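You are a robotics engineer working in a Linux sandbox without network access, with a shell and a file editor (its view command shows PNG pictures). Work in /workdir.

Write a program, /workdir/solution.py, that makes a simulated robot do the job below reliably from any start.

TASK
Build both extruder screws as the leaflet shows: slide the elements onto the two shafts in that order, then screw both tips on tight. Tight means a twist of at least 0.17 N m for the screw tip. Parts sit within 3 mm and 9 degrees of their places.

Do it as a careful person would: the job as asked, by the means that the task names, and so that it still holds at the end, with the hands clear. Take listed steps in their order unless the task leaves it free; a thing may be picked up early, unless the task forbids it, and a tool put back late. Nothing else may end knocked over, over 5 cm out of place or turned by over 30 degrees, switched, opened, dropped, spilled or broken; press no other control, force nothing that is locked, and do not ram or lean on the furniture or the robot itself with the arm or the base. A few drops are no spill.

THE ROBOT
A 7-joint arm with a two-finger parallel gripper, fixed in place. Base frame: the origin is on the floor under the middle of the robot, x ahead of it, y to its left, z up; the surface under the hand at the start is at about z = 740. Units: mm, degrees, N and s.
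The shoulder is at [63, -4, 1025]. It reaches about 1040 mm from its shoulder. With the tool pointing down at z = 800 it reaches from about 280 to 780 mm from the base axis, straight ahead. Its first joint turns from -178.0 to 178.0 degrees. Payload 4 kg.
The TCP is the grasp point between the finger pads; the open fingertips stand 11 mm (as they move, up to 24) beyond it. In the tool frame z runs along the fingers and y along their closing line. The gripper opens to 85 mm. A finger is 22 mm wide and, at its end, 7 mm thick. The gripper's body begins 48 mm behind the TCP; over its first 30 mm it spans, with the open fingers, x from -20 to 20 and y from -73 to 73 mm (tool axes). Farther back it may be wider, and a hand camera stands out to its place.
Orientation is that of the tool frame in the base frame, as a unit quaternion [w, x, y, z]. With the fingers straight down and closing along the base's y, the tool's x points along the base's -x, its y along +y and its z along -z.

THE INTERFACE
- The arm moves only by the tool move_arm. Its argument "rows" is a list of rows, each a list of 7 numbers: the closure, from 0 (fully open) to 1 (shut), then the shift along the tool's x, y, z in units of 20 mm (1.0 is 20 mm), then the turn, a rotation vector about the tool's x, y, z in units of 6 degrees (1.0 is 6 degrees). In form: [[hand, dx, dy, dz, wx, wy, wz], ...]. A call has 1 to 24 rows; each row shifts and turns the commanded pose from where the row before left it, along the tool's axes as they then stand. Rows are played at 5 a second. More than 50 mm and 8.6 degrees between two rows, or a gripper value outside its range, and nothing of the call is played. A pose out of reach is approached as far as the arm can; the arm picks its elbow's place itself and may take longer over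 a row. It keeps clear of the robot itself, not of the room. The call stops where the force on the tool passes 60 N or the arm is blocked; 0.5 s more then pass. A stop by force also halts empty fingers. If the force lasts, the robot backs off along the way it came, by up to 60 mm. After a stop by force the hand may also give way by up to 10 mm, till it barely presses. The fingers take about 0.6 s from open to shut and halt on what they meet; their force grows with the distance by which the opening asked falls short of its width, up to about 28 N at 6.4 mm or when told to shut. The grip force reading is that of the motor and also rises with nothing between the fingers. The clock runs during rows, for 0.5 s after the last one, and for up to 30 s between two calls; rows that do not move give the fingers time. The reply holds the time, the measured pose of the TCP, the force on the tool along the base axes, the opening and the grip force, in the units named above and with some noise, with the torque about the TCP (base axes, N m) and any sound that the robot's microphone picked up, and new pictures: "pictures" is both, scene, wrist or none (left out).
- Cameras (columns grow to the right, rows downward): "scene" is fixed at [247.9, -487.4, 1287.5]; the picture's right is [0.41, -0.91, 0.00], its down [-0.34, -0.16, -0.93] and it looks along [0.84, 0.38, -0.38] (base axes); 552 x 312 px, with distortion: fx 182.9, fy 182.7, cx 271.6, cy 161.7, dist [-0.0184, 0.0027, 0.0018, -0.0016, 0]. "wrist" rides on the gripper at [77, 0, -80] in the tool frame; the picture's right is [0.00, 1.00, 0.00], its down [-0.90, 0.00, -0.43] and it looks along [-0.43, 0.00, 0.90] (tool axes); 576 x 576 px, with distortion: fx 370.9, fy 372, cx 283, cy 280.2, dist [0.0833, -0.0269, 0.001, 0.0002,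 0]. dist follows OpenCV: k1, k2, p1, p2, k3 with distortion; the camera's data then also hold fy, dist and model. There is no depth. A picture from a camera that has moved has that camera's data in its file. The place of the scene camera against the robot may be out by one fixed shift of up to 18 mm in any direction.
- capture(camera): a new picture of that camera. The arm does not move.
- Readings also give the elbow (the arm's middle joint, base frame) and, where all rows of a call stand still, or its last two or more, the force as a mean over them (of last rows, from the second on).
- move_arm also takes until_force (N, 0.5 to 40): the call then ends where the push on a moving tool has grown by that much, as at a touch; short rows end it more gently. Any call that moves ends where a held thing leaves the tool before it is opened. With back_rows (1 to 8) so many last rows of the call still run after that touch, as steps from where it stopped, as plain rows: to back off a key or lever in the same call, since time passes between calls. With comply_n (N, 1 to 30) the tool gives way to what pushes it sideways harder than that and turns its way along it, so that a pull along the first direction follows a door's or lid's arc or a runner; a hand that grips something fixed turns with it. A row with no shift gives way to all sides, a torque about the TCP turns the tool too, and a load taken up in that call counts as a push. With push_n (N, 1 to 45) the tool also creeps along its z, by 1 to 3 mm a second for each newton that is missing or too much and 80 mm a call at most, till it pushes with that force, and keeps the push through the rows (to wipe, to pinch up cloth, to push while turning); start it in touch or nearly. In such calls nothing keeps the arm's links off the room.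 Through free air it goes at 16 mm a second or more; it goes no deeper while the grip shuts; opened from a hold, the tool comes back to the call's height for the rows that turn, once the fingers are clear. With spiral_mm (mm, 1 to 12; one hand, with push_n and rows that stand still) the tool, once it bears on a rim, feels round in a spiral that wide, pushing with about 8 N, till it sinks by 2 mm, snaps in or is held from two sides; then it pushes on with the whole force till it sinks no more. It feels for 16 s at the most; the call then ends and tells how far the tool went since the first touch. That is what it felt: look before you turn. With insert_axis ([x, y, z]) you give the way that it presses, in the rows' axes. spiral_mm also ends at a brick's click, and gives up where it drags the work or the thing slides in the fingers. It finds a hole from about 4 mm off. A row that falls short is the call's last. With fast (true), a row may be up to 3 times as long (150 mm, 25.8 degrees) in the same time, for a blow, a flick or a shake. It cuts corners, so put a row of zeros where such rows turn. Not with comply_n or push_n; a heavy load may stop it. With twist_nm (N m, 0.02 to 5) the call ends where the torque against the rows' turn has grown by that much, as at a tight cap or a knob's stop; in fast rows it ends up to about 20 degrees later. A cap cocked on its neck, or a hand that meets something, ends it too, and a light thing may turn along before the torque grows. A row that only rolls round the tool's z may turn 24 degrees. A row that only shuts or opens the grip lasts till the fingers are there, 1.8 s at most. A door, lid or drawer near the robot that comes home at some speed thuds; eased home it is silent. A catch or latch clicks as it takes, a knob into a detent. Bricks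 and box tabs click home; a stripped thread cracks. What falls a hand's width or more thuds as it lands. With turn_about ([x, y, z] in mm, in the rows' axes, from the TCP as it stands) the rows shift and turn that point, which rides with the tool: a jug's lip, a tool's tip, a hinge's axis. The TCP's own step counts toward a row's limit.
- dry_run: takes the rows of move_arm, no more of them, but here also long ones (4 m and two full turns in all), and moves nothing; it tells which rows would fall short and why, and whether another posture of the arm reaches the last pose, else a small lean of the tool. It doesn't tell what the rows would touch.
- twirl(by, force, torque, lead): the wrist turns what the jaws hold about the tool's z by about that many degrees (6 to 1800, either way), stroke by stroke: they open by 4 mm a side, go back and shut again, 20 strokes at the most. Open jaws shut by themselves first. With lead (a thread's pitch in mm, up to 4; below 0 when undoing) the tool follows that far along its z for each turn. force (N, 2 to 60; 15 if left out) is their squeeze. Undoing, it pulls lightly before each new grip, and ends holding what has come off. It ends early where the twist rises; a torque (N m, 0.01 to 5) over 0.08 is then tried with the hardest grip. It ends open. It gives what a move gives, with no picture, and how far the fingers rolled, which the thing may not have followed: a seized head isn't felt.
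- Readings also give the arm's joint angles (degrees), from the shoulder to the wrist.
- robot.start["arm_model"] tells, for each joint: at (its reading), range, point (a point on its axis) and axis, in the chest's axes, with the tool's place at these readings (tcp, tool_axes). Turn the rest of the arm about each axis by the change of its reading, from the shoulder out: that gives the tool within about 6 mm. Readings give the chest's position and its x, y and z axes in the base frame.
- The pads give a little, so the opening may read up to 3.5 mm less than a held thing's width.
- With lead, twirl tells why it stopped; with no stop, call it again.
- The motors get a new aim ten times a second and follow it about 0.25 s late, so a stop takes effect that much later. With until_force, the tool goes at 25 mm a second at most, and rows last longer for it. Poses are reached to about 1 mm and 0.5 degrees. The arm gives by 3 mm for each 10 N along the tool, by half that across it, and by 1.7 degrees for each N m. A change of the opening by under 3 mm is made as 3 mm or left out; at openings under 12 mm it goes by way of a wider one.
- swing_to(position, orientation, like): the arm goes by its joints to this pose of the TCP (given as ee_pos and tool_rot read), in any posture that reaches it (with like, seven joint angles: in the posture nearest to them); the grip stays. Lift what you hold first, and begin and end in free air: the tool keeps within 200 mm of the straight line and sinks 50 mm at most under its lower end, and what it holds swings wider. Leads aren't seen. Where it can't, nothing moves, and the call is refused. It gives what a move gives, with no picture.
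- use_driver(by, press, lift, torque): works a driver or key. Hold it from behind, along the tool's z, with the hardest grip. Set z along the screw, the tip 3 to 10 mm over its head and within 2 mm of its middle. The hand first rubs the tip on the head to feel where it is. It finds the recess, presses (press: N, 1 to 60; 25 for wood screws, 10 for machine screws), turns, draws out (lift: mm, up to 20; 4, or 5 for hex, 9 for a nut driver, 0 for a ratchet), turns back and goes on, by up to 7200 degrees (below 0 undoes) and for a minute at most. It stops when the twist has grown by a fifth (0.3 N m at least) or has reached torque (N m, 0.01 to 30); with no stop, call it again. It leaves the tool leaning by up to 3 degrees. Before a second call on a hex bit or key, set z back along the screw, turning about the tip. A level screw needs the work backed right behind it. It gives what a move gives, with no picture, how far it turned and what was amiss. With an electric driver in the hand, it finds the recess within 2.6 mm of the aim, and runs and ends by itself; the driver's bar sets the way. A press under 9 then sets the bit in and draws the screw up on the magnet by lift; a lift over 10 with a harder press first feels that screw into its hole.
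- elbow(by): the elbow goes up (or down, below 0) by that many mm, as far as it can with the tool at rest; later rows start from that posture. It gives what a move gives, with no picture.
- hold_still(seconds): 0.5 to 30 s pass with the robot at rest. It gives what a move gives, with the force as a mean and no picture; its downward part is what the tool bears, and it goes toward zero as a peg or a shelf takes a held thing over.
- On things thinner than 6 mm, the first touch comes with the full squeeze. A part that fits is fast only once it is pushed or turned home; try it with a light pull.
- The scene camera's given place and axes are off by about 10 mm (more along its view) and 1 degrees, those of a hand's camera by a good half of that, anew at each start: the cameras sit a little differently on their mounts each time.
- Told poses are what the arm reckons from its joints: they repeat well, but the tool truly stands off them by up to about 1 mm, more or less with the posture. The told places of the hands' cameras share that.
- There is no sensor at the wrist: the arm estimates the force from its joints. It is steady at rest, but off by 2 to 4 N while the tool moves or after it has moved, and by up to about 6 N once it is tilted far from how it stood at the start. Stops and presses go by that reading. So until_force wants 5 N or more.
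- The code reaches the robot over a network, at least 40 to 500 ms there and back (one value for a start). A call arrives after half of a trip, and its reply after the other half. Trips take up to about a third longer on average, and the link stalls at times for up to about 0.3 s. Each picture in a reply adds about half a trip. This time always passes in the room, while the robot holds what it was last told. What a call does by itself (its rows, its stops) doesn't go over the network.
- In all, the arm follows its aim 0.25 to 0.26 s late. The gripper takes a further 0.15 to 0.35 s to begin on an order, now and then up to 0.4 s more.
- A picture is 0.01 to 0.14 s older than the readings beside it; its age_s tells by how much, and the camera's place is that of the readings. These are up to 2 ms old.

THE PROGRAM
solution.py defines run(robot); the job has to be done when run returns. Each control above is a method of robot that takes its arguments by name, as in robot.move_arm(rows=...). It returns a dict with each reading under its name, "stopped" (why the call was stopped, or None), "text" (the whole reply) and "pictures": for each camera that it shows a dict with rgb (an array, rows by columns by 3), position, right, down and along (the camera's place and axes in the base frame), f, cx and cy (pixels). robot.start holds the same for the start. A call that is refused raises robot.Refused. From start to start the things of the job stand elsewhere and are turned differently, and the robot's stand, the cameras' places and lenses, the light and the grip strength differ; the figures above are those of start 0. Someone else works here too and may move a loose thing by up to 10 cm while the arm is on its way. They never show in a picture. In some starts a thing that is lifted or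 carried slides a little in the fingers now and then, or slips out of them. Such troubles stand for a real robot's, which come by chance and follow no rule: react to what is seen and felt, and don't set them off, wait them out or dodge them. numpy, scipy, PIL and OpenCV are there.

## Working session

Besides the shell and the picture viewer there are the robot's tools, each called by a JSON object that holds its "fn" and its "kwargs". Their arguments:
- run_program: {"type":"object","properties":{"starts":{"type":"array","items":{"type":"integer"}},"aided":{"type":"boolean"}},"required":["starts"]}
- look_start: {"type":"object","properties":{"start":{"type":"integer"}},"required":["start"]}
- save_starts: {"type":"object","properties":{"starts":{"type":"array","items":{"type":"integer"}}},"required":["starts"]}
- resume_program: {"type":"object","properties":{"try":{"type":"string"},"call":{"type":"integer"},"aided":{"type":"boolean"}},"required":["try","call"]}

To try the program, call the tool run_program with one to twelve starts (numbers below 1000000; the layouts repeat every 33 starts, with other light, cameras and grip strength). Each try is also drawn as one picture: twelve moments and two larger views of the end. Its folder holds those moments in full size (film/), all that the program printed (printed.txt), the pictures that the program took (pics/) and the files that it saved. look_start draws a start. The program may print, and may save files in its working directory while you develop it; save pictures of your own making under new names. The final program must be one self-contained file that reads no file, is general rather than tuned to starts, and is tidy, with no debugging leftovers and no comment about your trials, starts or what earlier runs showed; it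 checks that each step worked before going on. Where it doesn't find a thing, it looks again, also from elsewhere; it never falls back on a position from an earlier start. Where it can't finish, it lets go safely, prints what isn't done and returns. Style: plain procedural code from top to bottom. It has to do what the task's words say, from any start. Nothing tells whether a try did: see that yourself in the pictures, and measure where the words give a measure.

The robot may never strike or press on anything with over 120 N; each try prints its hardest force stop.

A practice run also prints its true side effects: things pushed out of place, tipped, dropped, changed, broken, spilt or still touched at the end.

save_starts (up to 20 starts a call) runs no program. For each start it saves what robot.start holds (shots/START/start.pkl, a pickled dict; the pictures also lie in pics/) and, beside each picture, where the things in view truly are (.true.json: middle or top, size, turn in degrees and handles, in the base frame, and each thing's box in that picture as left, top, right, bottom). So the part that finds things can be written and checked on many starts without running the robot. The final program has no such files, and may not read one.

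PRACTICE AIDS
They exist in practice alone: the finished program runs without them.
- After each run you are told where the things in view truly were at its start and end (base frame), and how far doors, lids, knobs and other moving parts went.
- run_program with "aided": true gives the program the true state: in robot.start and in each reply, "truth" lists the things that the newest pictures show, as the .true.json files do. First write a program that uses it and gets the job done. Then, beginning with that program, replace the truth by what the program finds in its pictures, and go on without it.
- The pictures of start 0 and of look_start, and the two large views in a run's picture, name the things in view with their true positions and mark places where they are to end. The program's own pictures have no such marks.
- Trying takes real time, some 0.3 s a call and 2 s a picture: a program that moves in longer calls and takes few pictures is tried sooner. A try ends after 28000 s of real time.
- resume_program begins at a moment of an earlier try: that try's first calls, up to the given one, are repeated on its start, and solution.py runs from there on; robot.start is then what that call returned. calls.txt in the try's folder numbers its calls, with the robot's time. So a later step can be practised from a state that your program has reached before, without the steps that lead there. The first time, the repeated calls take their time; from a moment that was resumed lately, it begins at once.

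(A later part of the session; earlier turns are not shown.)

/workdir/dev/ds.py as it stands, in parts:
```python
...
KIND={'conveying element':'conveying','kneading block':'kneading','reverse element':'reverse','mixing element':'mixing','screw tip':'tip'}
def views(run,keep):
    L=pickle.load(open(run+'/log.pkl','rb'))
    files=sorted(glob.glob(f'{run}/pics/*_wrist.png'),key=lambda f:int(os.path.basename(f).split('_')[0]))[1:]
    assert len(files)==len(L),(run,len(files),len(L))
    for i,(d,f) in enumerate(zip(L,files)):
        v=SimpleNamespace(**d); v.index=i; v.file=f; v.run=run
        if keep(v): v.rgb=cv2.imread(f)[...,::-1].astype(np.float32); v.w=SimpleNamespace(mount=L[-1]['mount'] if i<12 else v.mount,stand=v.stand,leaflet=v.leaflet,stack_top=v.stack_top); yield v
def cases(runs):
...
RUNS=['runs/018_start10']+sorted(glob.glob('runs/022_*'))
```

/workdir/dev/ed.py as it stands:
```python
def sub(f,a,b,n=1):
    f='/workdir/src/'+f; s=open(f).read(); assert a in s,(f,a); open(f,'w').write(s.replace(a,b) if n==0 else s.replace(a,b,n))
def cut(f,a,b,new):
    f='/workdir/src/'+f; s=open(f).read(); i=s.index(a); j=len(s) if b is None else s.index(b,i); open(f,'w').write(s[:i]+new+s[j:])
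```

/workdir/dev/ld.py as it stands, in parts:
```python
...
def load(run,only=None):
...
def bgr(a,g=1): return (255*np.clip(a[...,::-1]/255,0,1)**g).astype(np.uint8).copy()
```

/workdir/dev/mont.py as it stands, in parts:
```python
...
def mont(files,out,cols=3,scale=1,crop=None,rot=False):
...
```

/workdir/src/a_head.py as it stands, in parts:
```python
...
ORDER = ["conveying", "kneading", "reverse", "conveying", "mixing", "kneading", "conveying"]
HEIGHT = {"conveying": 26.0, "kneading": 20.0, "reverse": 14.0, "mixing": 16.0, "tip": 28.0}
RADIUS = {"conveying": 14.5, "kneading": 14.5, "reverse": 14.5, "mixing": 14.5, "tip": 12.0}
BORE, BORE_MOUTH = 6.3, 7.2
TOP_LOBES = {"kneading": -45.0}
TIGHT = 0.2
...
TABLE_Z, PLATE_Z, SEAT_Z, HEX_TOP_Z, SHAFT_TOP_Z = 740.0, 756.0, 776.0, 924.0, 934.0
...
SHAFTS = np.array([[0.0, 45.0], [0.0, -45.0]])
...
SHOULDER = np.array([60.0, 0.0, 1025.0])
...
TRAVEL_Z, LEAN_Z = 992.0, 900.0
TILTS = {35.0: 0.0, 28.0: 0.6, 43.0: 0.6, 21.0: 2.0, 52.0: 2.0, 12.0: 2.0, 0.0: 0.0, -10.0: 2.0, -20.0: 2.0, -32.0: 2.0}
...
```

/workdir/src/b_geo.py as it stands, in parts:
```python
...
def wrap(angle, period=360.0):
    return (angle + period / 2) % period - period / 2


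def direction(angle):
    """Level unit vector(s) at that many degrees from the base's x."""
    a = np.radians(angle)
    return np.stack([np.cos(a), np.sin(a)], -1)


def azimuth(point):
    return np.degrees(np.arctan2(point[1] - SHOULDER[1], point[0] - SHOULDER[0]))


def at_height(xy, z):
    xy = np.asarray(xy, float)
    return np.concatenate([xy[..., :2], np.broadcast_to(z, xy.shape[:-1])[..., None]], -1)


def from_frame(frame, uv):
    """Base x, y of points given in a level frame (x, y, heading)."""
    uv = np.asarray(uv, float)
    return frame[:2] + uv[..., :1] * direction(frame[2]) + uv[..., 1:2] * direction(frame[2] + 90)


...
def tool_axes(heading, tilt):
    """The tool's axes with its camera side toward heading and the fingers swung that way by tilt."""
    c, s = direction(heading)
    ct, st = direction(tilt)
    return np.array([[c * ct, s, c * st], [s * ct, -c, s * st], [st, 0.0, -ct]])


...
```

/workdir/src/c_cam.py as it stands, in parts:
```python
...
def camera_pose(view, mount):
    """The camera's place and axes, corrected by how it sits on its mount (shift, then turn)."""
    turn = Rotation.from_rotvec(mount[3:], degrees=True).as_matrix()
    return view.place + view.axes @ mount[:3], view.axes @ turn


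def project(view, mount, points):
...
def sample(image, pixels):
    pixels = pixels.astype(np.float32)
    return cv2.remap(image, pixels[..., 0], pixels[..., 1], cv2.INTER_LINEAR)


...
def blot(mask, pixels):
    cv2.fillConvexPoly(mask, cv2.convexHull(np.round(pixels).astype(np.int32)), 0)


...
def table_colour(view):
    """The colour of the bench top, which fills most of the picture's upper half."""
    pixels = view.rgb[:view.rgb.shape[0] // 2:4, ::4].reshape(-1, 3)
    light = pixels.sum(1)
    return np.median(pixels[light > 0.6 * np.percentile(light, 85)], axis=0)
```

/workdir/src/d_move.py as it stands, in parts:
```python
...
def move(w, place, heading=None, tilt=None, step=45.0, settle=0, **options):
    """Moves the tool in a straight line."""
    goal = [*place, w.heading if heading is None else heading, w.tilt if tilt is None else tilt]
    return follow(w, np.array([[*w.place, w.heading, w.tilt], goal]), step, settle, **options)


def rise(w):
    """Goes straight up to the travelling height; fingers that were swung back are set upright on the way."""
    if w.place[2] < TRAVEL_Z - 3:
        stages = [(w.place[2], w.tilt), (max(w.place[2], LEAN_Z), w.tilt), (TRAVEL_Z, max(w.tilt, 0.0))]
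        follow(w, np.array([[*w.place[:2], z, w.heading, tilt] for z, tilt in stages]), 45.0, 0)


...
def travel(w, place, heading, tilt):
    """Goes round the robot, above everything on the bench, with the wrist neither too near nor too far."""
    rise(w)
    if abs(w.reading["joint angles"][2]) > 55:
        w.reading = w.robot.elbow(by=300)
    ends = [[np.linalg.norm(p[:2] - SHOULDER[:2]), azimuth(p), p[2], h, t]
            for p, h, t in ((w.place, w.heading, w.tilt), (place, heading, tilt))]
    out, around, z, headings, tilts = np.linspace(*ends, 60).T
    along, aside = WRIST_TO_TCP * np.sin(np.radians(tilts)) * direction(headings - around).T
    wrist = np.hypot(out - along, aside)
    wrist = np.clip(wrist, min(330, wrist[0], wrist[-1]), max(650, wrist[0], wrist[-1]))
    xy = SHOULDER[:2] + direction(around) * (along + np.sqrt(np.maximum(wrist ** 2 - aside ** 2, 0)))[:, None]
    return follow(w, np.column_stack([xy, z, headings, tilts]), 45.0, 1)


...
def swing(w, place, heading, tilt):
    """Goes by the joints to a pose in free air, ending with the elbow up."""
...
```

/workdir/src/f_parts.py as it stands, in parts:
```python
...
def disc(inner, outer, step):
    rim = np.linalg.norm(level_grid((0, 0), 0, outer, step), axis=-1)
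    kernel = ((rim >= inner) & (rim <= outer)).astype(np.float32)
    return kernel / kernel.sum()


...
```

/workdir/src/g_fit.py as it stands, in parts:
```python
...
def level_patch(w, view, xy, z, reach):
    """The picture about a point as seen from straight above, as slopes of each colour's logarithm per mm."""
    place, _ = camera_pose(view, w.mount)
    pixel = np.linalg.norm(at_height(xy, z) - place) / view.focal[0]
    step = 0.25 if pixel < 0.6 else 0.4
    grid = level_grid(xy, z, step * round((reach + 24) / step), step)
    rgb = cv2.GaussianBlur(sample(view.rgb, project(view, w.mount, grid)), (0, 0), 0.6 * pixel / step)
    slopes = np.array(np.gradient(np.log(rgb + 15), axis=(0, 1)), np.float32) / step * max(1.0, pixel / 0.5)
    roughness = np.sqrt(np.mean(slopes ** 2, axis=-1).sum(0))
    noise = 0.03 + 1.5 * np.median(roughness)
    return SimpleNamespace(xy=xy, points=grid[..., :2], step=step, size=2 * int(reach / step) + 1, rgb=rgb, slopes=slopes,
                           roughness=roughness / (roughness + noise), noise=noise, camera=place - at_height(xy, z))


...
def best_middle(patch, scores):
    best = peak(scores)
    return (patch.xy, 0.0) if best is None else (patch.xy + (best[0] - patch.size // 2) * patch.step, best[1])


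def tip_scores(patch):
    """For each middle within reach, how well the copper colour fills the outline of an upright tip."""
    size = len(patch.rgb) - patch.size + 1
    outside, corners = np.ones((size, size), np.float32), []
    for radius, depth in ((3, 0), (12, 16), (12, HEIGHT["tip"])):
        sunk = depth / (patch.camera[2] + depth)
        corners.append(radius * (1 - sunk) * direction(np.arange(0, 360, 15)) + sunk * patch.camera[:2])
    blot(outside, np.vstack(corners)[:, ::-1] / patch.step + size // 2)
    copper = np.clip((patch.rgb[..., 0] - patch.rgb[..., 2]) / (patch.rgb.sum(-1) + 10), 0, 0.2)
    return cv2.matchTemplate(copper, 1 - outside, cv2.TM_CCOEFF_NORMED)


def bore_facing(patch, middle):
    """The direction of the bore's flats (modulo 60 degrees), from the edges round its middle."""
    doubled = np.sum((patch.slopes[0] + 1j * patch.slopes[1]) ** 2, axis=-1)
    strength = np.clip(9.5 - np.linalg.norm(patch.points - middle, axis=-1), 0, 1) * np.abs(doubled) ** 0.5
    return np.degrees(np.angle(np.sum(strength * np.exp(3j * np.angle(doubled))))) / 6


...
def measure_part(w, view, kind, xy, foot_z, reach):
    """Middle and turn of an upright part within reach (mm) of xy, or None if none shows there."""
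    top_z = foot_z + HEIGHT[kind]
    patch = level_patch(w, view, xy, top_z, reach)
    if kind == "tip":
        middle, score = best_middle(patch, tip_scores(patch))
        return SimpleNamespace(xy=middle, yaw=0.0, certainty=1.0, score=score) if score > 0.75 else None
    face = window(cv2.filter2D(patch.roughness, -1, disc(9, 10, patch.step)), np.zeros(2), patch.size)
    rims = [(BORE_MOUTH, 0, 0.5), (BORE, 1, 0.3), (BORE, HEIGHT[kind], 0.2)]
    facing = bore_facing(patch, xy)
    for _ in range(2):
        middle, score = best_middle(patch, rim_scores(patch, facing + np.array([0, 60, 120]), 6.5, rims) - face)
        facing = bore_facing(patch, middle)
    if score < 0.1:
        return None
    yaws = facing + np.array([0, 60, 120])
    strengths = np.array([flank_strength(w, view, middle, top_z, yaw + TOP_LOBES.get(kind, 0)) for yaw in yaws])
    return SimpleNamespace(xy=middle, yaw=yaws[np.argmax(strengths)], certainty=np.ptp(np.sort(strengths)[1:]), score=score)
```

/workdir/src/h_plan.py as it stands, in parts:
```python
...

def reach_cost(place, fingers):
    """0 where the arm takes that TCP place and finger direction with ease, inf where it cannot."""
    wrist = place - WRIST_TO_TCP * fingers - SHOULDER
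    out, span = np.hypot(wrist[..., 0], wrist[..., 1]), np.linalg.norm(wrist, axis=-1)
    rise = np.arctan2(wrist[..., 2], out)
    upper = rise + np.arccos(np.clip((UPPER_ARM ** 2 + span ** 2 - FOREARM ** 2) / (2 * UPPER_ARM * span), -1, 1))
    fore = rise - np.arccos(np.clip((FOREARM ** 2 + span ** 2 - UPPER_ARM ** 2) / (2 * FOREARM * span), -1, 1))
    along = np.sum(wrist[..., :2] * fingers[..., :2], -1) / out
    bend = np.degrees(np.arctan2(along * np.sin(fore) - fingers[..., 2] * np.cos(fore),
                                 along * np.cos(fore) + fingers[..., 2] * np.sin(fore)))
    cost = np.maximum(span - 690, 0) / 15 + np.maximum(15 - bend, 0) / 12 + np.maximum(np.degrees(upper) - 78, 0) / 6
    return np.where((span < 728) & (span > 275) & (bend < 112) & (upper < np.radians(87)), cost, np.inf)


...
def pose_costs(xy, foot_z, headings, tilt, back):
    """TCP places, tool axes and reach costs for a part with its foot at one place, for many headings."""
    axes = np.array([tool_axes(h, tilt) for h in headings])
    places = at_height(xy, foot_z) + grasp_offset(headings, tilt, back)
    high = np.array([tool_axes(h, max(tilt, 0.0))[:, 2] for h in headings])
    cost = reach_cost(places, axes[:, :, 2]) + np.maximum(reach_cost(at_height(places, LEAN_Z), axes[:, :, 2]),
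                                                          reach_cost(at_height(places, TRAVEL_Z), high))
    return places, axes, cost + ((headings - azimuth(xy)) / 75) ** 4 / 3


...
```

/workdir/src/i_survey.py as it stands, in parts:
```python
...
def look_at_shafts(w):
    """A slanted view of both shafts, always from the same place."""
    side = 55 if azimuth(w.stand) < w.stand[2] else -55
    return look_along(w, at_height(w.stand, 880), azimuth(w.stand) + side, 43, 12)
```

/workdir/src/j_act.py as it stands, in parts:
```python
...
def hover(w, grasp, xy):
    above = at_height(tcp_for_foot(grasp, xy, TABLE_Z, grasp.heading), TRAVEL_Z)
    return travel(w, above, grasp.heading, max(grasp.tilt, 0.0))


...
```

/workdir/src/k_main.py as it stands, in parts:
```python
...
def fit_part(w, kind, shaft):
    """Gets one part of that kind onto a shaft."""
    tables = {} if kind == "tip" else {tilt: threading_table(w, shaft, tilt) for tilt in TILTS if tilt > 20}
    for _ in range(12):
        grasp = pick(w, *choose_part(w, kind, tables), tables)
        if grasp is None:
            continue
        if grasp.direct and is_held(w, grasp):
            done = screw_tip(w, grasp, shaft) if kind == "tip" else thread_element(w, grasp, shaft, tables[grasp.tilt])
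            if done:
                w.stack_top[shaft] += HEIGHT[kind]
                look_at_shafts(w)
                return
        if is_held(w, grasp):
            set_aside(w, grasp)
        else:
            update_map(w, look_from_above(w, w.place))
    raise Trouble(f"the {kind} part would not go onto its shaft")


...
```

```bash
cd /workdir; grep -v VIEW runs/027_start17/trace.txt | grep -v "# measure" | sed -n '/^109 /,/^150 /p' | cut -c1-175 | awk '{$3="";$4="";print}' | sed 's/ Tz[^ ]*//' | grep -v "^1\(1[5-9]\|2[0-9]\|3[0-6]\)" | head -30; grep -n "hardest press" runs/027_start*/trace.txt | head -2 | cut -c1-330
```

```text
109 rise<pick   [363.4, -171.5, 992.9] h37 t52 F[1.8, 0.4, 0.1] w23.6 g44.3 j[-90, 20, -24, 121, 133, -65, -46]
# pick   back0.0 cost2.2 room69.6 direct0
110 travel<hover   [402.5, -217.4, 992.7] h-70 t0 F[-1.2, -1.5, 0.5] w23.6 g43.7 j[20, 47, 98, 99, 134, -90, -168]
111 descend<set_aside   [403.3, -218.0, 807.6] h-70 t-38 F[0.3, -0.2, 1.1] w23.6 g44.0 j[-14, 70, 65, 81, 125, -107, -164]
112 lower<set_aside   [402.4, -217.4, 767.1] h-70 t-38 F[2.1, -0.6, 3.0] w23.6 g44.0 j[-14, 74, 64, 81, 122, -105, -164] {'until_force': 8}
113 set_opening<set_aside   [402.4, -217.6, 767.1] h-70 t-38 F[2.1, -0.7, 3.7] w37.6 g0.0 j[-14, 74, 64, 81, 122, -105, -164]
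114 rise<travel   [403.2, -217.1, 992.8] h-70 t0 F[-0.2, 0.4, 1.1] w37.6 g0.0 j[20, 48, 99, 99, 133, -90, -168]
137 rise<pick   [520.9, -98.6, 991.9] h-12 t0 F[0.0, 0.1, 1.2] w28.8 g43.6 j[25, 34, 62, 86, 150, -78, -153]
# pick   back0.0 cost2.0 room19.6 direct0
138 elbow   r176.6 [521.1, -98.5, 992.1] h-12 t0 F[-0.6, 0.0, 0.2] w28.8 g44.0 j[12, 27, 36, 86, 164, -72, -166] {'by': 300}
139 travel<hover   [453.6, -275.8, 993.0] h61 t58 F[1.0, -0.6, 2.3] w28.8 g43.4 j[-61, 46, 2, 75, 134, -98, -46]
140 descend<set_aside   [453.6, -275.6, 804.0] h62 t58 F[1.1, 0.7, 2.0] w28.8 g44.0 j[-61, 63, 2, 78, 134, -84, -31]
141 lower<set_aside   [454.3, -275.7, 763.1] h62 t58 F[2.7, 0.1, 2.2] w28.8 g43.9 j[-61, 68, 2, 76, 133, -82, -29] {'until_force': 8}
142 set_opening<set_aside   [454.3, -275.7, 763.2] h62 t58 F[2.9, 0.0, 2.5] w42.4 g0.0 j[-61, 68, 2, 76, 133, -82, -29]
143 rise<travel   [454.5, -276.0, 992.5] h62 t58 F[1.1, -1.1, 2.2] w42.4 g0.0 j[-61, 46, 2, 74, 134, -98, -46]
144 travel<hover   [460.0, -259.2, 992.4] h-88 t35 F[-2.1, 0.8, 0.3] w42.4 g0.1 j[12, 97, 152, 105, 98, -116, -176]
LAID 61.60401356895175   element', 'centre': [468.0, -259.0, 755.0], 'size': [29.0, 29.0, 14.0], 'yaw': -27.0, 'tilt': 90, 'foot_top_z': [735.0, 775.0]}
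146 descend<_run_code   [459.2, -259.5, 980.4] h-88 t35 F[-1.8, 0.1, -1.7] w42.4 g0.1 j[12, 98, 152, 106, 97, -117, -175] ['out of reach, approached as f
148 rise<travel   [459.3, -259.4, 991.7] h-88 t35 F[-1.9, 0.5, -1.1] w42.4 g0.0 j[13, 96, 151, 105, 99, -116, -175]
149 elbow   r189.3 [459.1, -259.4, 992.0] h-88 t35 F[-1.6, -0.2, -1.5] w42.4 g0.1 j[14, 96, 150, 105, 99, -114, -175] {'by': 300}
150 travel<hover   [458.5, -258.3, 992.1] h-89 t34 F[-1.0, 0.8, -0.5] w42.4 g0.0 j[12, 96, 152, 104, 99, -117, -175] ['out of reach, approached as far as
runs/027_start17/trace.txt:219:192  descend<pick t320.0 r224.8 [344.9, 52.2, 922.5] h-56 t52 F[-1.5, 1.5, -1.6] Tz0.08 w42.8 g0.1 j[73, 120, 168, 134, 126, -112, -174]  stopped in row 4: the arm was blocked (forearm on something outside); the commanded pose is now the measured one ['out of reach, approached as far as the arm can
runs/027_start17/trace.txt:221:193  rise<pick t321.2 r225.6 [344.9, 52.1, 992.4] h-56 t52 F[-1.2, 2.3, -2.7] Tz0.04 w42.8 g0.1 j[80, 105, 160, 129, 130, -100, -175]   ['hardest press of base, trunk or arm so far: 36 N', 'stops so far: 1']
```

```bash
cd /workdir; cat > dev/post.py <<'EOF'
import sys,re,glob,numpy as np
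for r in sum([sorted(glob.glob(a)) for a in sys.argv[1:]],[]):
    L=[l for l in open(r+'/trace.txt') if ' j[' in l]; J=np.array([eval(re.search(r' j(\[.*?\])',l).group(1)) for l in L])
    print(r[5:],'j2max',J[:,1].max(),'|j3|',np.abs(J[:,2]).max(),'|j5|',np.abs(J[:,4]).max(),'j6',J[:,5].min(),J[:,5].max(),'|j7|',np.abs(J[:,6]).max(),'unreach',sum('out of reach' in l for l in L),'blocked',sum('blocked' in l for l in L),'thud',sum('thud' in l for l in L))
    if J[:,5].min()<0:
        i=np.argmax(J[:,5]<0)
        for l in L[i-1:i+1]: print('    ',re.sub(r' F\[.*? g\S+','',l)[:150].rstrip())
EOF
python3 dev/post.py 'runs/027_*' 'runs/026_*'
```

```text
027_start0 j2max 103 |j3| 132 |j5| 173 j6 -118 97 |j7| 176 unreach 5 blocked 0 thud 3
     180  rise<travel t324.5 r219.9 [433.3, -263.1, 992.0] h31 t58 j[-78, 31, -12, 107, -57, 68, 133]
     181  travel<hover t328.9 r221.4 [441.6, -251.2, 991.4] h-90 t35 j[2, 18, 16, 107, -143, -52, 81]
027_start10 j2max 87 |j3| 93 |j5| 133 j6 -78 99 |j7| 169 unreach 0 blocked 0 thud 0
     59  travel<hover t108.4 r77.3 [452.4, 297.8, 991.8] h75 t58 j[-40, 46, -75, 123, -36, 8, 96]
     60  descend<set_aside t110.6 r79.0 [451.8, 297.3, 803.7] h75 t58 j[-35, 81, -65, 127, -19, -17, 110]
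027_start17 j2max 120 |j3| 168 |j5| 170 j6 -118 92 |j7| 176 unreach 16 blocked 1 thud 4
     100 elbow travel<hover t178.2 r128.3 [399.8, 272.9, 992.6] h-61 t52 j[68, 39, 5, 82, 37, 92, -135] {'by': 300}
     101  travel<hover t183.6 r130.6 [364.5, -174.3, 991.6] h37 t52 j[-121, 44, -77, 120, 167, -45, -84]
027_start23 j2max 120 |j3| 171 |j5| 169 j6 -118 97 |j7| 176 unreach 14 blocked 0 thud 0
     36  descend<set_aside t62.4 r47.5 [450.6, -49.8, 803.8] h-57 t58 j[76, 73, 61, 135, 29, 1, -127]
     37  lower<set_aside t66.2 r49.6 [450.2, -48.4, 763.0] h-57 t58 j[76, 80, 57, 133, 24, -1, -130] {'until_force': 8}
026_start0 j2max 74 |j3| 90 |j5| 59 j6 -2 88 |j7| 117 unreach 0 blocked 0 thud 0
     252  pick<fit_part t518.6 r520.6 [505.1, 82.5, 814.1] h-30 t28 j[47, 36, 29, 124, 44, 9, -98]
     254  pick<fit_part t521.8 r523.9 [502.9, 81.9, 767.9] h-30 t28 j[51, 45, 36, 126, 42, -2, -100] {'until_force': 8}
026_start1 j2max 76 |j3| 89 |j5| 58 j6 -27 96 |j7| 135 unreach 0 blocked 0 thud 0
     246  travel<hover t490.1 r545.7 [567.9, 51.9, 992.0] h1 t35 j[38, 13, 35, 117, -14, 18, 7]
     247  pick<fit_part t492.0 r546.8 [568.8, 50.5, 813.2] h1 t35 j[3, 36, -6, 128, -20, -20, 15]
026_start2 j2max 75 |j3| 102 |j5| 49 j6 -2 88 |j7| 129 unreach 0 blocked 0 thud 1
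     159  lower<find_stub t355.6 r362.7 [586.0, -94.4, 936.0] h7 t35 j[-50, 28, -43, 114, 25, 13, 1] {'until_force': 8}
     160  lower<thread_element t359.4 r365.8 [585.8, -93.7, 864.2] h7 t35 j[-38, 33, -26, 119, 27, -2, -1] {'until_force': 8}
026_start25 j2max 65 |j3| 88 |j5| 55 j6 -7 104 |j7| 130 unreach 0 blocked 0 thud 0
     191  lower<find_stub t375.2 r401.2 [584.1, -42.7, 936.1] h-10 t35 j[3, 19, 7, 119, 17, 8, -25] {'until_force': 8}
     192  lower<thread_element t378.6 r404.3 [584.1, -42.9, 870.3] h-10 t35 j[8, 28, 14, 123, 17, -5, -26] {'until_force': 8}
026_start28 j2max 79 |j3| 87 |j5| 50 j6 18 93 |j7| 115 unreach 0 blocked 0 thud 0
026_start3 j2max 72 |j3| 92 |j5| 53 j6 -2 91 |j7| 114 unreach 0 blocked 0 thud 0
     155  lower<find_stub t331.7 r356.8 [582.5, 95.7, 936.3] h-7 t35 j[47, 23, 38, 117, -9, 12, -14] {'until_force': 8}
     156  lower<thread_element t335.3 r359.9 [582.5, 95.5, 869.8] h-7 t35 j[38, 31, 28, 121, -12, -1, -14] {'until_force': 8}
026_start4 j2max 72 |j3| 94 |j5| 55 j6 -2 105 |j7| 124 unreach 0 blocked 0 thud 1
     42  lower<find_stub t97.0 r92.9 [585.8, 195.0, 936.1] h8 t35 j[50, 25, 34, 112, -23, 13, 6] {'until_force': 8}
     43  lower<thread_element t100.9 r95.8 [585.6, 194.9, 864.3] h8 t35 j[39, 32, 19, 116, -25, -1, 8] {'until_force': 8}
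026_start5 j2max 77 |j3| 93 |j5| 55 j6 13 94 |j7| 132 unreach 0 blocked 0 thud 0
026_start6 j2max 78 |j3| 91 |j5| 55 j6 6 96 |j7| 121 unreach 0 blocked 0 thud 0
026_start7 j2max 72 |j3| 92 |j5| 58 j6 0 103 |j7| 140 unreach 0 blocked 0 thud 0
026_start8 j2max 69 |j3| 100 |j5| 74 j6 -6 102 |j7| 165 unreach 0 blocked 0 thud 0
     40  lower<find_stub t66.1 r85.3 [584.7, 45.6, 937.0] h-3 t35 j[31, 20, 28, 119, -27, 10, 16] {'until_force': 8}
     41  lower<thread_element t69.7 r88.1 [584.4, 46.0, 864.7] h-3 t35 j[15, 28, 8, 123, -28, -6, 17] {'until_force': 8}
026_start9 j2max 75 |j3| 88 |j5| 56 j6 -14 97 |j7| 125 unreach 0 blocked 0 thud 0
     131  travel<hover t276.0 r329.8 [656.9, 94.1, 991.8] h19 t35 j[-24, 29, -42, 98, 31, 27, -13]
     132  pick<fit_part t277.8 r331.2 [657.0, 94.5, 813.1] h19 t35 j[-1, 42, -8, 109, 39, -5, -24]
```

```bash
cd /workdir; python3 - <<'EOF'
import sys; sys.path.insert(0,'dev')
from ed import *
sub('d_move.py','def rise(w):','''def travel_tilt(tilt):
    return float(np.clip(tilt, 0, 35))


def rise(w):''')
sub('d_move.py','''travelling height; fingers that were swung back are set upright on the way."""''','''travelling height, easing a steep tilt of the hand once it is above the shafts."""''')
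sub('d_move.py','(TRAVEL_Z, max(w.tilt, 0.0))','(TRAVEL_Z, travel_tilt(w.tilt))')
sub('d_move.py','''    if abs(w.reading["joint angles"][2]) > 55:
''','''    if abs(w.reading["joint angles"][4]) > 110:
        move(w, at_height(w.place, TRAVEL_Z + 80))
        swing(w, at_height(SHOULDER[:2] + 480 * direction(azimuth(w.place)), TRAVEL_Z + 80), azimuth(w.place), 0.0)
    if abs(w.reading["joint angles"][2]) > 55:
''')
sub('j_act.py','max(grasp.tilt, 0.0))','travel_tilt(grasp.tilt))')
sub('h_plan.py','tool_axes(h, max(tilt, 0.0))','tool_axes(h, travel_tilt(tilt))')
sub('h_plan.py','def reach_cost(place, fingers):','def reach_cost(place, fingers, least_bend=-30):')
sub('h_plan.py','(bend < 112) &','(bend > least_bend) & (bend < 112) &')
sub('h_plan.py','reach_cost(at_height(places, TRAVEL_Z), high))','reach_cost(at_height(places, TRAVEL_Z), high, 3))')
sub('i_survey.py','azimuth(w.stand) + side, 43, 12)','azimuth(w.stand) + side, 35, 12)')
sub('k_main.py','for tilt in TILTS if tilt > 20}','for tilt in TILTS if 20 < tilt <= 35}')
cut('g_fit.py','def tip_scores','def bore_facing','''def body_points_of(kind, axis):
    """Points whose hull is a part on the bench, about its middle: upright, or lying with its top toward axis."""
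    half, around = HEIGHT[kind] / 2, direction(np.arange(0, 360, 15))
    rings = [(12, -half), (12, half - 16), (3, half)] if kind == "tip" else [(13.5, -half), (13.5, half)]
    points = np.vstack([at_height(radius * around, z) for radius, z in rings])
    return points if axis is None else points @ tool_axes(axis, 90).T


def outline_scores(patch, solid, points):
    """For each middle within reach, how well a map of what looks solid fills the outline of the given points."""
    size = len(solid) - patch.size + 1
    outside = np.ones((size, size), np.float32)
    corners = patch.camera[:2] + (points[:, :2] - patch.camera[:2]) * patch.camera[2] / (patch.camera[2] - points[:, 2:])
    blot(outside, corners[:, ::-1] / patch.step + size // 2)
    return cv2.matchTemplate(solid.astype(np.float32), 1 - outside, cv2.TM_CCOEFF_NORMED)


def solid_map(patch, kind):
    """How much each point of a patch looks like a part of that kind rather than like the bench."""
    relative = np.log(patch.rgb + 10) - np.log(np.median(patch.rgb[[0, -1]], axis=(0, 1)) + 10)
    if kind == "conveying":
        return cv2.morphologyEx(patch.roughness, cv2.MORPH_CLOSE, (disc(0, 3, patch.step) > 0).astype(np.uint8))
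    if kind == "kneading":
        return np.clip(-relative.mean(-1) - 0.25, 0, 0.4)
    return np.clip((relative[..., 2] - relative[..., 0]) * (1 if kind == "reverse" else -1), 0, 0.6)


def measure_lying(w, view, kind, xy, reach):
    """Middle and axis of a part that lies on its side near xy, or None if none shows there."""
    patch = level_patch(w, view, xy, TABLE_Z + RADIUS[kind], reach)
    solid = solid_map(patch, kind)
    axes = np.arange(0.0, 360.0 if kind == "tip" else 180.0, 4.0)
    if kind == "conveying":
        doubled = np.sum((patch.slopes[0] + 1j * patch.slopes[1]) ** 2, axis=-1)
        stripes = np.mean((doubled / np.abs(doubled + 1e-9) ** 0.5)[np.linalg.norm(patch.points - xy, axis=-1) < 12])
        axes = [np.degrees(np.angle(stripes)) / 2 - FLIGHT_ANGLE]
        upright = np.abs(stripes) / np.mean((np.abs(doubled) ** 0.5)[np.linalg.norm(patch.points - xy, axis=-1) < 12])
    else:
        upright = outline_scores(patch, solid, body_points_of(kind, None) + [0, 0, HEIGHT[kind] / 2 - RADIUS[kind]]).max()
    fits = [(*best_middle(patch, outline_scores(patch, solid, body_points_of(kind, axis))), axis) for axis in axes]
    middle, score, axis = max(fits, key=lambda fit: fit[1])
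    return SimpleNamespace(xy=middle, axis=axis, score=score, upright=upright)


''')
sub('g_fit.py','best_middle(patch, tip_scores(patch))','best_middle(patch, outline_scores(patch, solid_map(patch, kind), body_points_of(kind, None) - [0, 0, 14]))')
sub('a_head.py','TOP_LOBES =','FLIGHT_ANGLE = 0.0\nTOP_LOBES =')
EOF
cat > dev/t32.py <<'EOF'
from ld import *
rng=np.random.default_rng(0); res={}
LY=[c for c in pickle.load(open('dev/lying.pkl','rb')) if c.phase=='hover']
UP=[c for c in pickle.load(open('dev/cases.pkl','rb')) if c.phase=='hover']
for tag,C in (('ly',LY),('up',UP)):
  for c in C:
    v=c.v; rgb=v.rgb; v.rgb=rgb.astype(np.float32); g=c.xy+rng.uniform(-3,3,2)
    r=measure_lying(v.w,v,c.kind,g,9); u=measure_part(v.w,v,c.kind,g,TABLE_Z,7); v.rgb=rgb
    ax=c.T['yaw']+90 if tag=='ly' else 0
    res.setdefault((c.kind,tag),[]).append([np.linalg.norm(r.xy-c.xy),wrap(r.axis-ax,180),r.score,r.upright,r.score-r.upright,u.score if u else 0])
for k in sorted(res):
    a=np.array(res[k]); print(k,len(a),'xy,axis,score,upright,diff,uscore: min',a.min(0).round(2),'med',np.median(a,0).round(2),'max',a.max(0).round(2))
EOF
python3 dev/t32.py
```

```text
('conveying', 'ly') 20 xy,axis,score,upright,diff,uscore: min [ 0.41 18.28  0.71  0.21  0.15  0.  ] med [ 1.87 22.75  0.75  0.46  0.29  0.  ] max [ 5.59 39.17  0.81  0.65  0.52  0.13]
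('conveying', 'up') 33 xy,axis,score,upright,diff,uscore: min [  1.53 -89.91   0.     0.02  -0.05   0.42] med [3.74 2.59 0.7  0.07 0.62 0.53] max [ 8.32 88.41  0.78  0.29  0.7   0.65]
('kneading', 'ly') 9 xy,axis,score,upright,diff,uscore: min [ 1.28 -9.    0.85  0.85 -0.02  0.  ] med [1.53 2.   0.9  0.87 0.02 0.  ] max [ 5.43 22.    0.93  0.89  0.06  0.14]
('kneading', 'up') 18 xy,axis,score,upright,diff,uscore: min [  0.95 -88.     0.78   0.81  -0.05   0.2 ] med [  2.26 -58.     0.81   0.84  -0.03   0.28] max [ 3.04 88.    0.83  0.87 -0.03  0.42]
('mixing', 'ly') 6 xy,axis,score,upright,diff,uscore: min [ 0.23 -1.    0.93  0.78  0.12  0.  ] med [0.81 1.   0.94 0.8  0.14 0.  ] max [1.24 5.   0.94 0.82 0.15 0.14]
('mixing', 'up') 9 xy,axis,score,upright,diff,uscore: min [  0.19 -64.     0.65   0.83  -0.18   0.34] med [ 0.97 64.    0.68  0.85 -0.17  0.41] max [ 2.56 88.    0.69  0.87 -0.16  0.45]
('reverse', 'ly') 15 xy,axis,score,upright,diff,uscore: min [  0.42 -10.     0.91   0.75   0.12   0.  ] med [1.18 0.   0.93 0.76 0.16 0.  ] max [2.69 4.   0.93 0.8  0.18 0.16]
('reverse', 'up') 10 xy,axis,score,upright,diff,uscore: min [  0.4  -68.     0.54   0.79  -0.25   0.33] med [  1.1  -12.     0.57   0.81  -0.24   0.37] max [ 4.79 72.    0.59  0.84 -0.23  0.46]
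('tip', 'ly') 4 xy,axis,score,upright,diff,uscore: min [ 0.71 -3.    0.96  0.89  0.05  0.  ] med [ 1.58 -1.5   0.97  0.89  0.08  0.89] max [2.28 0.   0.97 0.91 0.08 0.91]
('tip', 'up') 10 xy,axis,score,upright,diff,uscore: min [  1.58 -48.     0.87   0.94  -0.09   0.94] med [ 3.22 44.    0.88  0.95 -0.08  0.95] max [ 4.76 72.    0.89  0.97 -0.06  0.96]
```

```bash
cd /workdir; cat > dev/t33.py <<'EOF'
from ld import *
LY=[c for c in pickle.load(open('dev/lying.pkl','rb')) if c.phase=='hover' and c.kind=='conveying']; ims=[]
def g8(a,lo,hi): return np.repeat((255*np.clip((a-lo)/(hi-lo),0,1)).astype(np.uint8)[...,None],3,-1)
for c in LY:
    v=c.v; v.rgb=v.rgb.astype(np.float32); p=level_patch(v.w,v,c.xy,754.5,0)
    sh=np.log(p.rgb.mean(-1)+10); hp=np.abs(sh-cv2.GaussianBlur(sh,(0,0),2/p.step))
    im=bgr(p.rgb*200/np.percentile(p.rgb,99.5)); ax=c.T['yaw']+90
    q=from_frame(np.array([0,0,ax]),np.array([[-13,-14],[13,-14],[13,14],[-13,14]]))[:,::-1]/p.step+len(sh)//2
    b=g8(hp,0,.06).copy(); cv2.polylines(b,[q.astype(np.int32)],True,(0,0,255))
    ims.append(cv2.resize(np.hstack([im,b]),(230,115)))
mont(ims,'v.png',5,1)
EOF
python3 dev/t33.py
```

```text
(no output)
```

View /workdir/v.png

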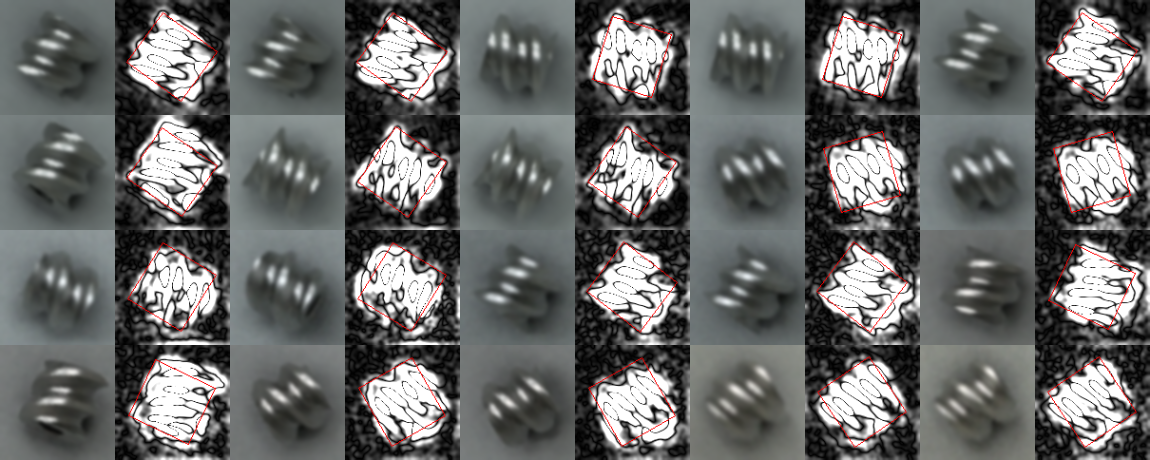

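```bash
cd /workdir; python3 - <<'EOF'
import sys; sys.path.insert(0,'dev')
from ed import *
cut('g_fit.py','''    if kind == "conveying":
        return cv2.morph''','    return np.clip((relative[..., 2]','''    shade = relative.mean(-1)
    if kind == "conveying":
        return np.minimum(np.abs(shade - cv2.GaussianBlur(shade, (0, 0), 1.0 / patch.step)), 0.03)
    if kind == "kneading":
        return np.clip(shade / np.percentile(shade, 5), 0.55, 0.8)
''')
cut('g_fit.py','''        doubled = np.sum((patch.slopes[0] + 1j * patch.slopes[1]) ** 2, axis=-1)
        stripes''','    else:\n        upright','''        stripes = patch.doubled[np.linalg.norm(patch.points - xy, axis=-1) < 14]
        axes = [np.degrees(np.angle(stripes.sum())) / 2 - FLIGHT_ANGLE]
        upright = np.abs(stripes.sum()) / np.abs(stripes).sum()
''')
sub('g_fit.py','''    doubled = np.sum((patch.slopes[0] + 1j * patch.slopes[1]) ** 2, axis=-1)
    strength = np.clip(9.5 - np.linalg.norm(patch.points - middle, axis=-1), 0, 1) * np.abs(doubled) ** 0.5
    return np.degrees(np.angle(np.sum(strength * np.exp(3j * np.angle(doubled))))) / 6''','''    strength = np.clip(9.5 - np.linalg.norm(patch.points - middle, axis=-1), 0, 1) * np.abs(patch.doubled) ** 0.5
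    return np.degrees(np.angle(np.sum(strength * np.exp(3j * np.angle(patch.doubled))))) / 6''')
sub('g_fit.py','''noise=noise, camera=place - at_height(xy, z))''','''noise=noise, camera=place - at_height(xy, z),
                           doubled=np.sum((slopes[0] + 1j * slopes[1]) ** 2, axis=-1))''')
EOF
python3 dev/t32.py | grep "conv\|knea"
```

```text
('conveying', 'ly') 20 xy,axis,score,upright,diff,uscore: min [ 0.16 14.27  0.65  0.36 -0.01  0.  ] med [ 2.36 21.76  0.7   0.6   0.1   0.  ] max [ 4.05 32.17  0.74  0.74  0.32  0.13]
('conveying', 'up') 33 xy,axis,score,upright,diff,uscore: min [  0.78 -86.65   0.6    0.     0.46   0.42] med [3.59 3.05 0.65 0.05 0.6  0.53] max [ 5.89 86.05  0.73  0.24  0.7   0.65]
('kneading', 'ly') 9 xy,axis,score,upright,diff,uscore: min [  0.38 -13.     0.8    0.76   0.01   0.  ] med [ 1.14 -1.    0.82  0.79  0.04  0.  ] max [ 2.66 10.    0.9   0.85  0.1   0.14]
('kneading', 'up') 18 xy,axis,score,upright,diff,uscore: min [  0.63 -80.     0.86   0.93  -0.11   0.2 ] med [ 1.66  6.    0.87  0.96 -0.09  0.28] max [ 2.44 88.    0.87  0.98 -0.08  0.42]
```

```bash
cd /workdir; cat > dev/t34.py <<'EOF'
from ds import *
def strip(v,xy):
    pl,_=camera_pose(v,v.w.mount); a=np.degrees(np.arctan2(*(pl[:2]-xy)[::-1]))
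    z=np.arange(776,961,1.); P=at_height(np.broadcast_to(xy+11*direction(a+np.arange(-60,61,6)),(len(z),21,2)),z[:,None])
    return np.log(sample(cv2.GaussianBlur(v.rgb,(0,0),.8),project(v,v.w.mount,P))/table_colour(v)+.08)
S=[]
for run in sorted(glob.glob('runs/026_*')):
    V=list(views(run,lambda v:'look_at_shafts' in v.tag))
    for a,b in zip(V,V[1:]):
        for sh in (0,1):
            xy=from_frame(a.stand,SHAFTS[sh]); S.append((run,sh,a.stack_top[sh],b.stack_top[sh],np.abs(strip(b,xy)-strip(a,xy)).max(-1),b.stack_top))
    if run.endswith('t0'): cv2.imwrite('v2.png',bgr(V[-1].rgb,.7)[:400])
pickle.dump(S,open('dev/strips.pkl','wb'))
rows=[]
for run in ('runs/026_start0','runs/026_start5','runs/026_start8'):
    rows.append(np.hstack([np.pad(np.clip(s[4][::-1]/.5,0,1),((0,0),(0,1)),constant_values=1) for sh in (0,1) for s in S if s[0]==run and s[1]==sh]))
cv2.imwrite('v.png',cv2.resize((255*np.vstack(rows)).astype(np.uint8),None,fx=1.7,fy=1))
EOF
python3 dev/t34.py
```

```text
(no output)
```

View /workdir/v.png

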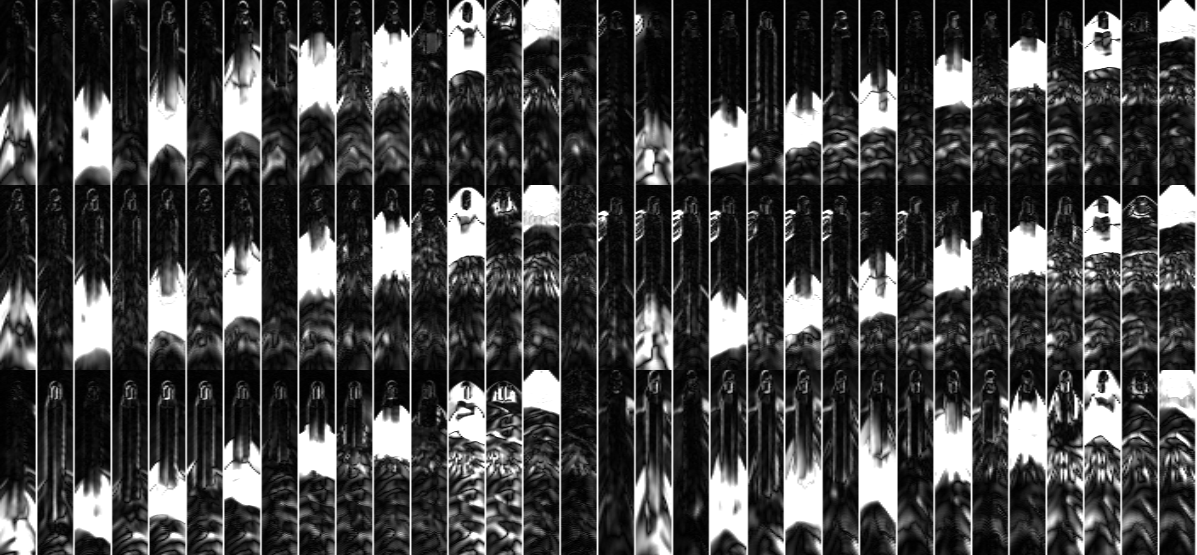

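```bash
cd /workdir; cat > dev/t35.py <<'EOF'
from ds import *
def band(v,xy,z0,z1):
    pl,_=camera_pose(v,v.w.mount); a=np.degrees(np.arctan2(*(pl[:2]-xy)[::-1]))
    z=np.arange(z0,z1,1.); P=at_height(np.broadcast_to(xy+11*direction(a+np.arange(-60,61,6)),(len(z),21,2)),z[:,None])
    return np.log(sample(v.blur,project(v,v.w.mount,P))/v.white+.08)
tops=np.r_[776,776+np.cumsum([HEIGHT[k] for k in ORDER+['tip']])]; R={}
for run in sorted(glob.glob('runs/026_*'))+RUNS[1:]:
    V=list(views(run,lambda v:'look_at_shafts' in v.tag))
    for v in V: v.blur=cv2.GaussianBlur(v.rgb,(0,0),2.); v.white=table_colour(v); v.rgb=None
    for a,b in zip(V,V[1:]):
        for sh in (0,1):
            xy=from_frame(a.stand,SHAFTS[sh]); z0=a.stack_top[sh]; i=int(np.argmin(np.abs(tops-z0)))
            if i>7: continue
            st=lambda z0,z1:np.median(np.abs(band(b,xy,z0,z1)-band(a,xy,z0,z1)).max(-1))
            pos=b.stack_top[sh]>z0
            R.setdefault((i,'pos' if pos else 'neg'),[]).append(st(z0+3,tops[i+1]+3))
            if pos and i<7: R.setdefault((i,'top'),[]).append(st(935,950))
for i in range(8): print(i,*['%s %.2f-%.2f'%(k,min(R[i,k]),max(R[i,k])) for k in('pos','neg','top') if (i,k) in R])
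EOF
python3 dev/t35.py
```

```text
0 pos 0.07-0.54 neg 0.02-0.10 top 0.00-0.16
1 pos 0.72-1.11 neg 0.01-0.12 top 0.00-0.17
2 pos 0.86-1.17 neg 0.01-0.13 top 0.00-0.17
3 pos 0.68-1.32 neg 0.02-0.08 top 0.00-0.06
4 pos 0.70-1.12 neg 0.01-0.14 top 0.00-0.18
5 pos 0.80-1.27 neg 0.02-0.22 top 0.01-0.13
6 pos 0.51-1.31 neg 0.02-0.07 top 0.03-0.72
7 pos 0.53-0.91 neg 0.01-0.08
```

```bash
cd /workdir; python3 - <<'EOF'
s=open('dev/t35.py').read()
s=s.replace("            pos=b.stack_top","            D=lambda z0,z1:np.abs(band(b,xy,z0,z1)-band(a,xy,z0,z1)).max(-1)\n            t=tops[i+1]; side=lambda d,q:min(np.percentile(d[:,:7],q),np.percentile(d[:,-7:],q))\n            pos=b.stack_top")
s=s.replace("append(st(z0+3,tops[i+1]+3))","append([np.percentile(D(z0+3,t+20),75),np.percentile(D(z0+3,t+30),80),side(D(z0+3,t+25),70),side(D(z0+3,t+25),85),np.percentile(D(z0,t+10),85)])")
s=s[:s.index("for i in range(8)")]+"for i in range(8): print(i,np.min(R[i,'pos'],0).round(2),np.max(R[i,'neg'],0).round(2))\n"
open('dev/t35b.py','w').write(s)
EOF
python3 dev/t35b.py
```

```text
0 [0.21 0.24 0.08 0.14 0.28] [0.19 0.21 0.1  0.12 0.21]
1 [0.81 0.83 0.72 0.79 0.82] [0.27 0.29 0.11 0.12 0.33]
2 [0.84 0.83 0.71 0.85 0.94] [0.27 0.29 0.28 0.35 0.31]
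3 [0.81 0.82 0.64 0.91 1.06] [0.1  0.11 0.1  0.12 0.13]
4 [0.87 0.91 0.85 0.86 0.87] [0.22 0.26 0.19 0.34 0.28]
5 [0.97 0.97 0.87 0.92 1.08] [0.28 0.28 0.29 0.44 0.45]
6 [0.75 0.75 0.56 0.85 1.04] [0.16 0.18 0.14 0.29 0.29]
7 [0.66 0.68 0.45 0.64 0.8 ] [0.11 0.11 0.06 0.12 0.18]
```

```bash
cd /workdir; cat > dev/t36.py <<'EOF'
from ds import *
import re
for run in sum([sorted(glob.glob(a)) for a in sys.argv[1:]],[]):
    L=pickle.load(open(run+'/log.pkl','rb')); o=[]
    for d in L:
        for kind,xy,z,reach in d['calls']:
            T=[t for t in d['truth'] or [] if t['name'] in KIND and np.linalg.norm(t['centre'][:2]-xy)<18 and abs(t['foot_top_z'][0]-z)<20]
            if z>800 and T: t=T[0]; o.append([t['centre'][2]-HEIGHT[kind]/2-z,np.linalg.norm(t['centre'][:2]-xy),min(t['tilt'],180-t['tilt'])])
    o=np.array(o); tr=open(run+'/trace.txt').read()
    S=re.findall(r'# thread_element True seat(\d+) foot\[\s*\S+\s+\S+\s+([\d.]+)',tr); dz=[float(b)-float(a) for a,b in S if float(a)>=836]
    print(run[5:],'dz',o[:,0].min().round(1),o[:,0].max().round(1),'xy',o[:,1].max().round(1),'tilt',o[:,2].max(),'| stub tries',tr.count('lower<find_stub'),'twists',tr.count('lower<thread_element')-len(S)-len(dz),'seat err',np.round([min(dz),max(dz)],1),'picks none',tr.count('# pick None'),'aside',tr.count('set_opening<set_aside'),'conf',len(re.findall('twist_nm',tr)))
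EOF
python3 dev/t36.py 'runs/026_*'
```

```text
026_start0 dz -0.8 1.0 xy 1.5 tilt 0.0 | stub tries 16 twists 0 seat err [-0.7  0.9] picks none 0 aside 1 conf 2
026_start1 dz -1.1 0.7 xy 2.2 tilt 1.0 | stub tries 16 twists 0 seat err [-1.5  1.7] picks none 1 aside 0 conf 2
026_start2 dz -1.6 1.2 xy 3.3 tilt 0.0 | stub tries 11 twists 0 seat err [-2.2  2.5] picks none 15 aside 0 conf 0
026_start25 dz -1.0 1.4 xy 1.7 tilt 0.0 | stub tries 16 twists 0 seat err [-0.1  1.5] picks none 1 aside 2 conf 2
026_start28 dz -1.1 -0.1 xy 1.1 tilt 1.0 | stub tries 9 twists 0 seat err [0.6 1.3] picks none 12 aside 0 conf 0
026_start3 dz -1.3 1.7 xy 2.0 tilt 0.0 | stub tries 16 twists 1 seat err [-1.5  1.3] picks none 0 aside 0 conf 2
026_start4 dz -1.4 0.6 xy 2.4 tilt 1.0 | stub tries 15 twists 0 seat err [-0.4  0.8] picks none 12 aside 0 conf 1
026_start5 dz -1.5 0.6 xy 1.3 tilt 0.0 | stub tries 16 twists -1 seat err [-0.4 26.3] picks none 0 aside 0 conf 3
026_start6 dz -1.0 0.9 xy 2.1 tilt 0.0 | stub tries 23 twists 1 seat err [-1.   0.8] picks none 1 aside 1 conf 2
026_start7 dz -1.0 1.0 xy 2.3 tilt 0.0 | stub tries 16 twists 0 seat err [-0.5  0.9] picks none 2 aside 2 conf 2
026_start8 dz -1.4 1.2 xy 2.2 tilt 0.0 | stub tries 16 twists 0 seat err [-1.2  1.2] picks none 0 aside 0 conf 2
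026_start9 dz -1.0 2.2 xy 2.2 tilt 1.0 | stub tries 16 twists 0 seat err [-1.   0.6] picks none 1 aside 2 conf 2
```

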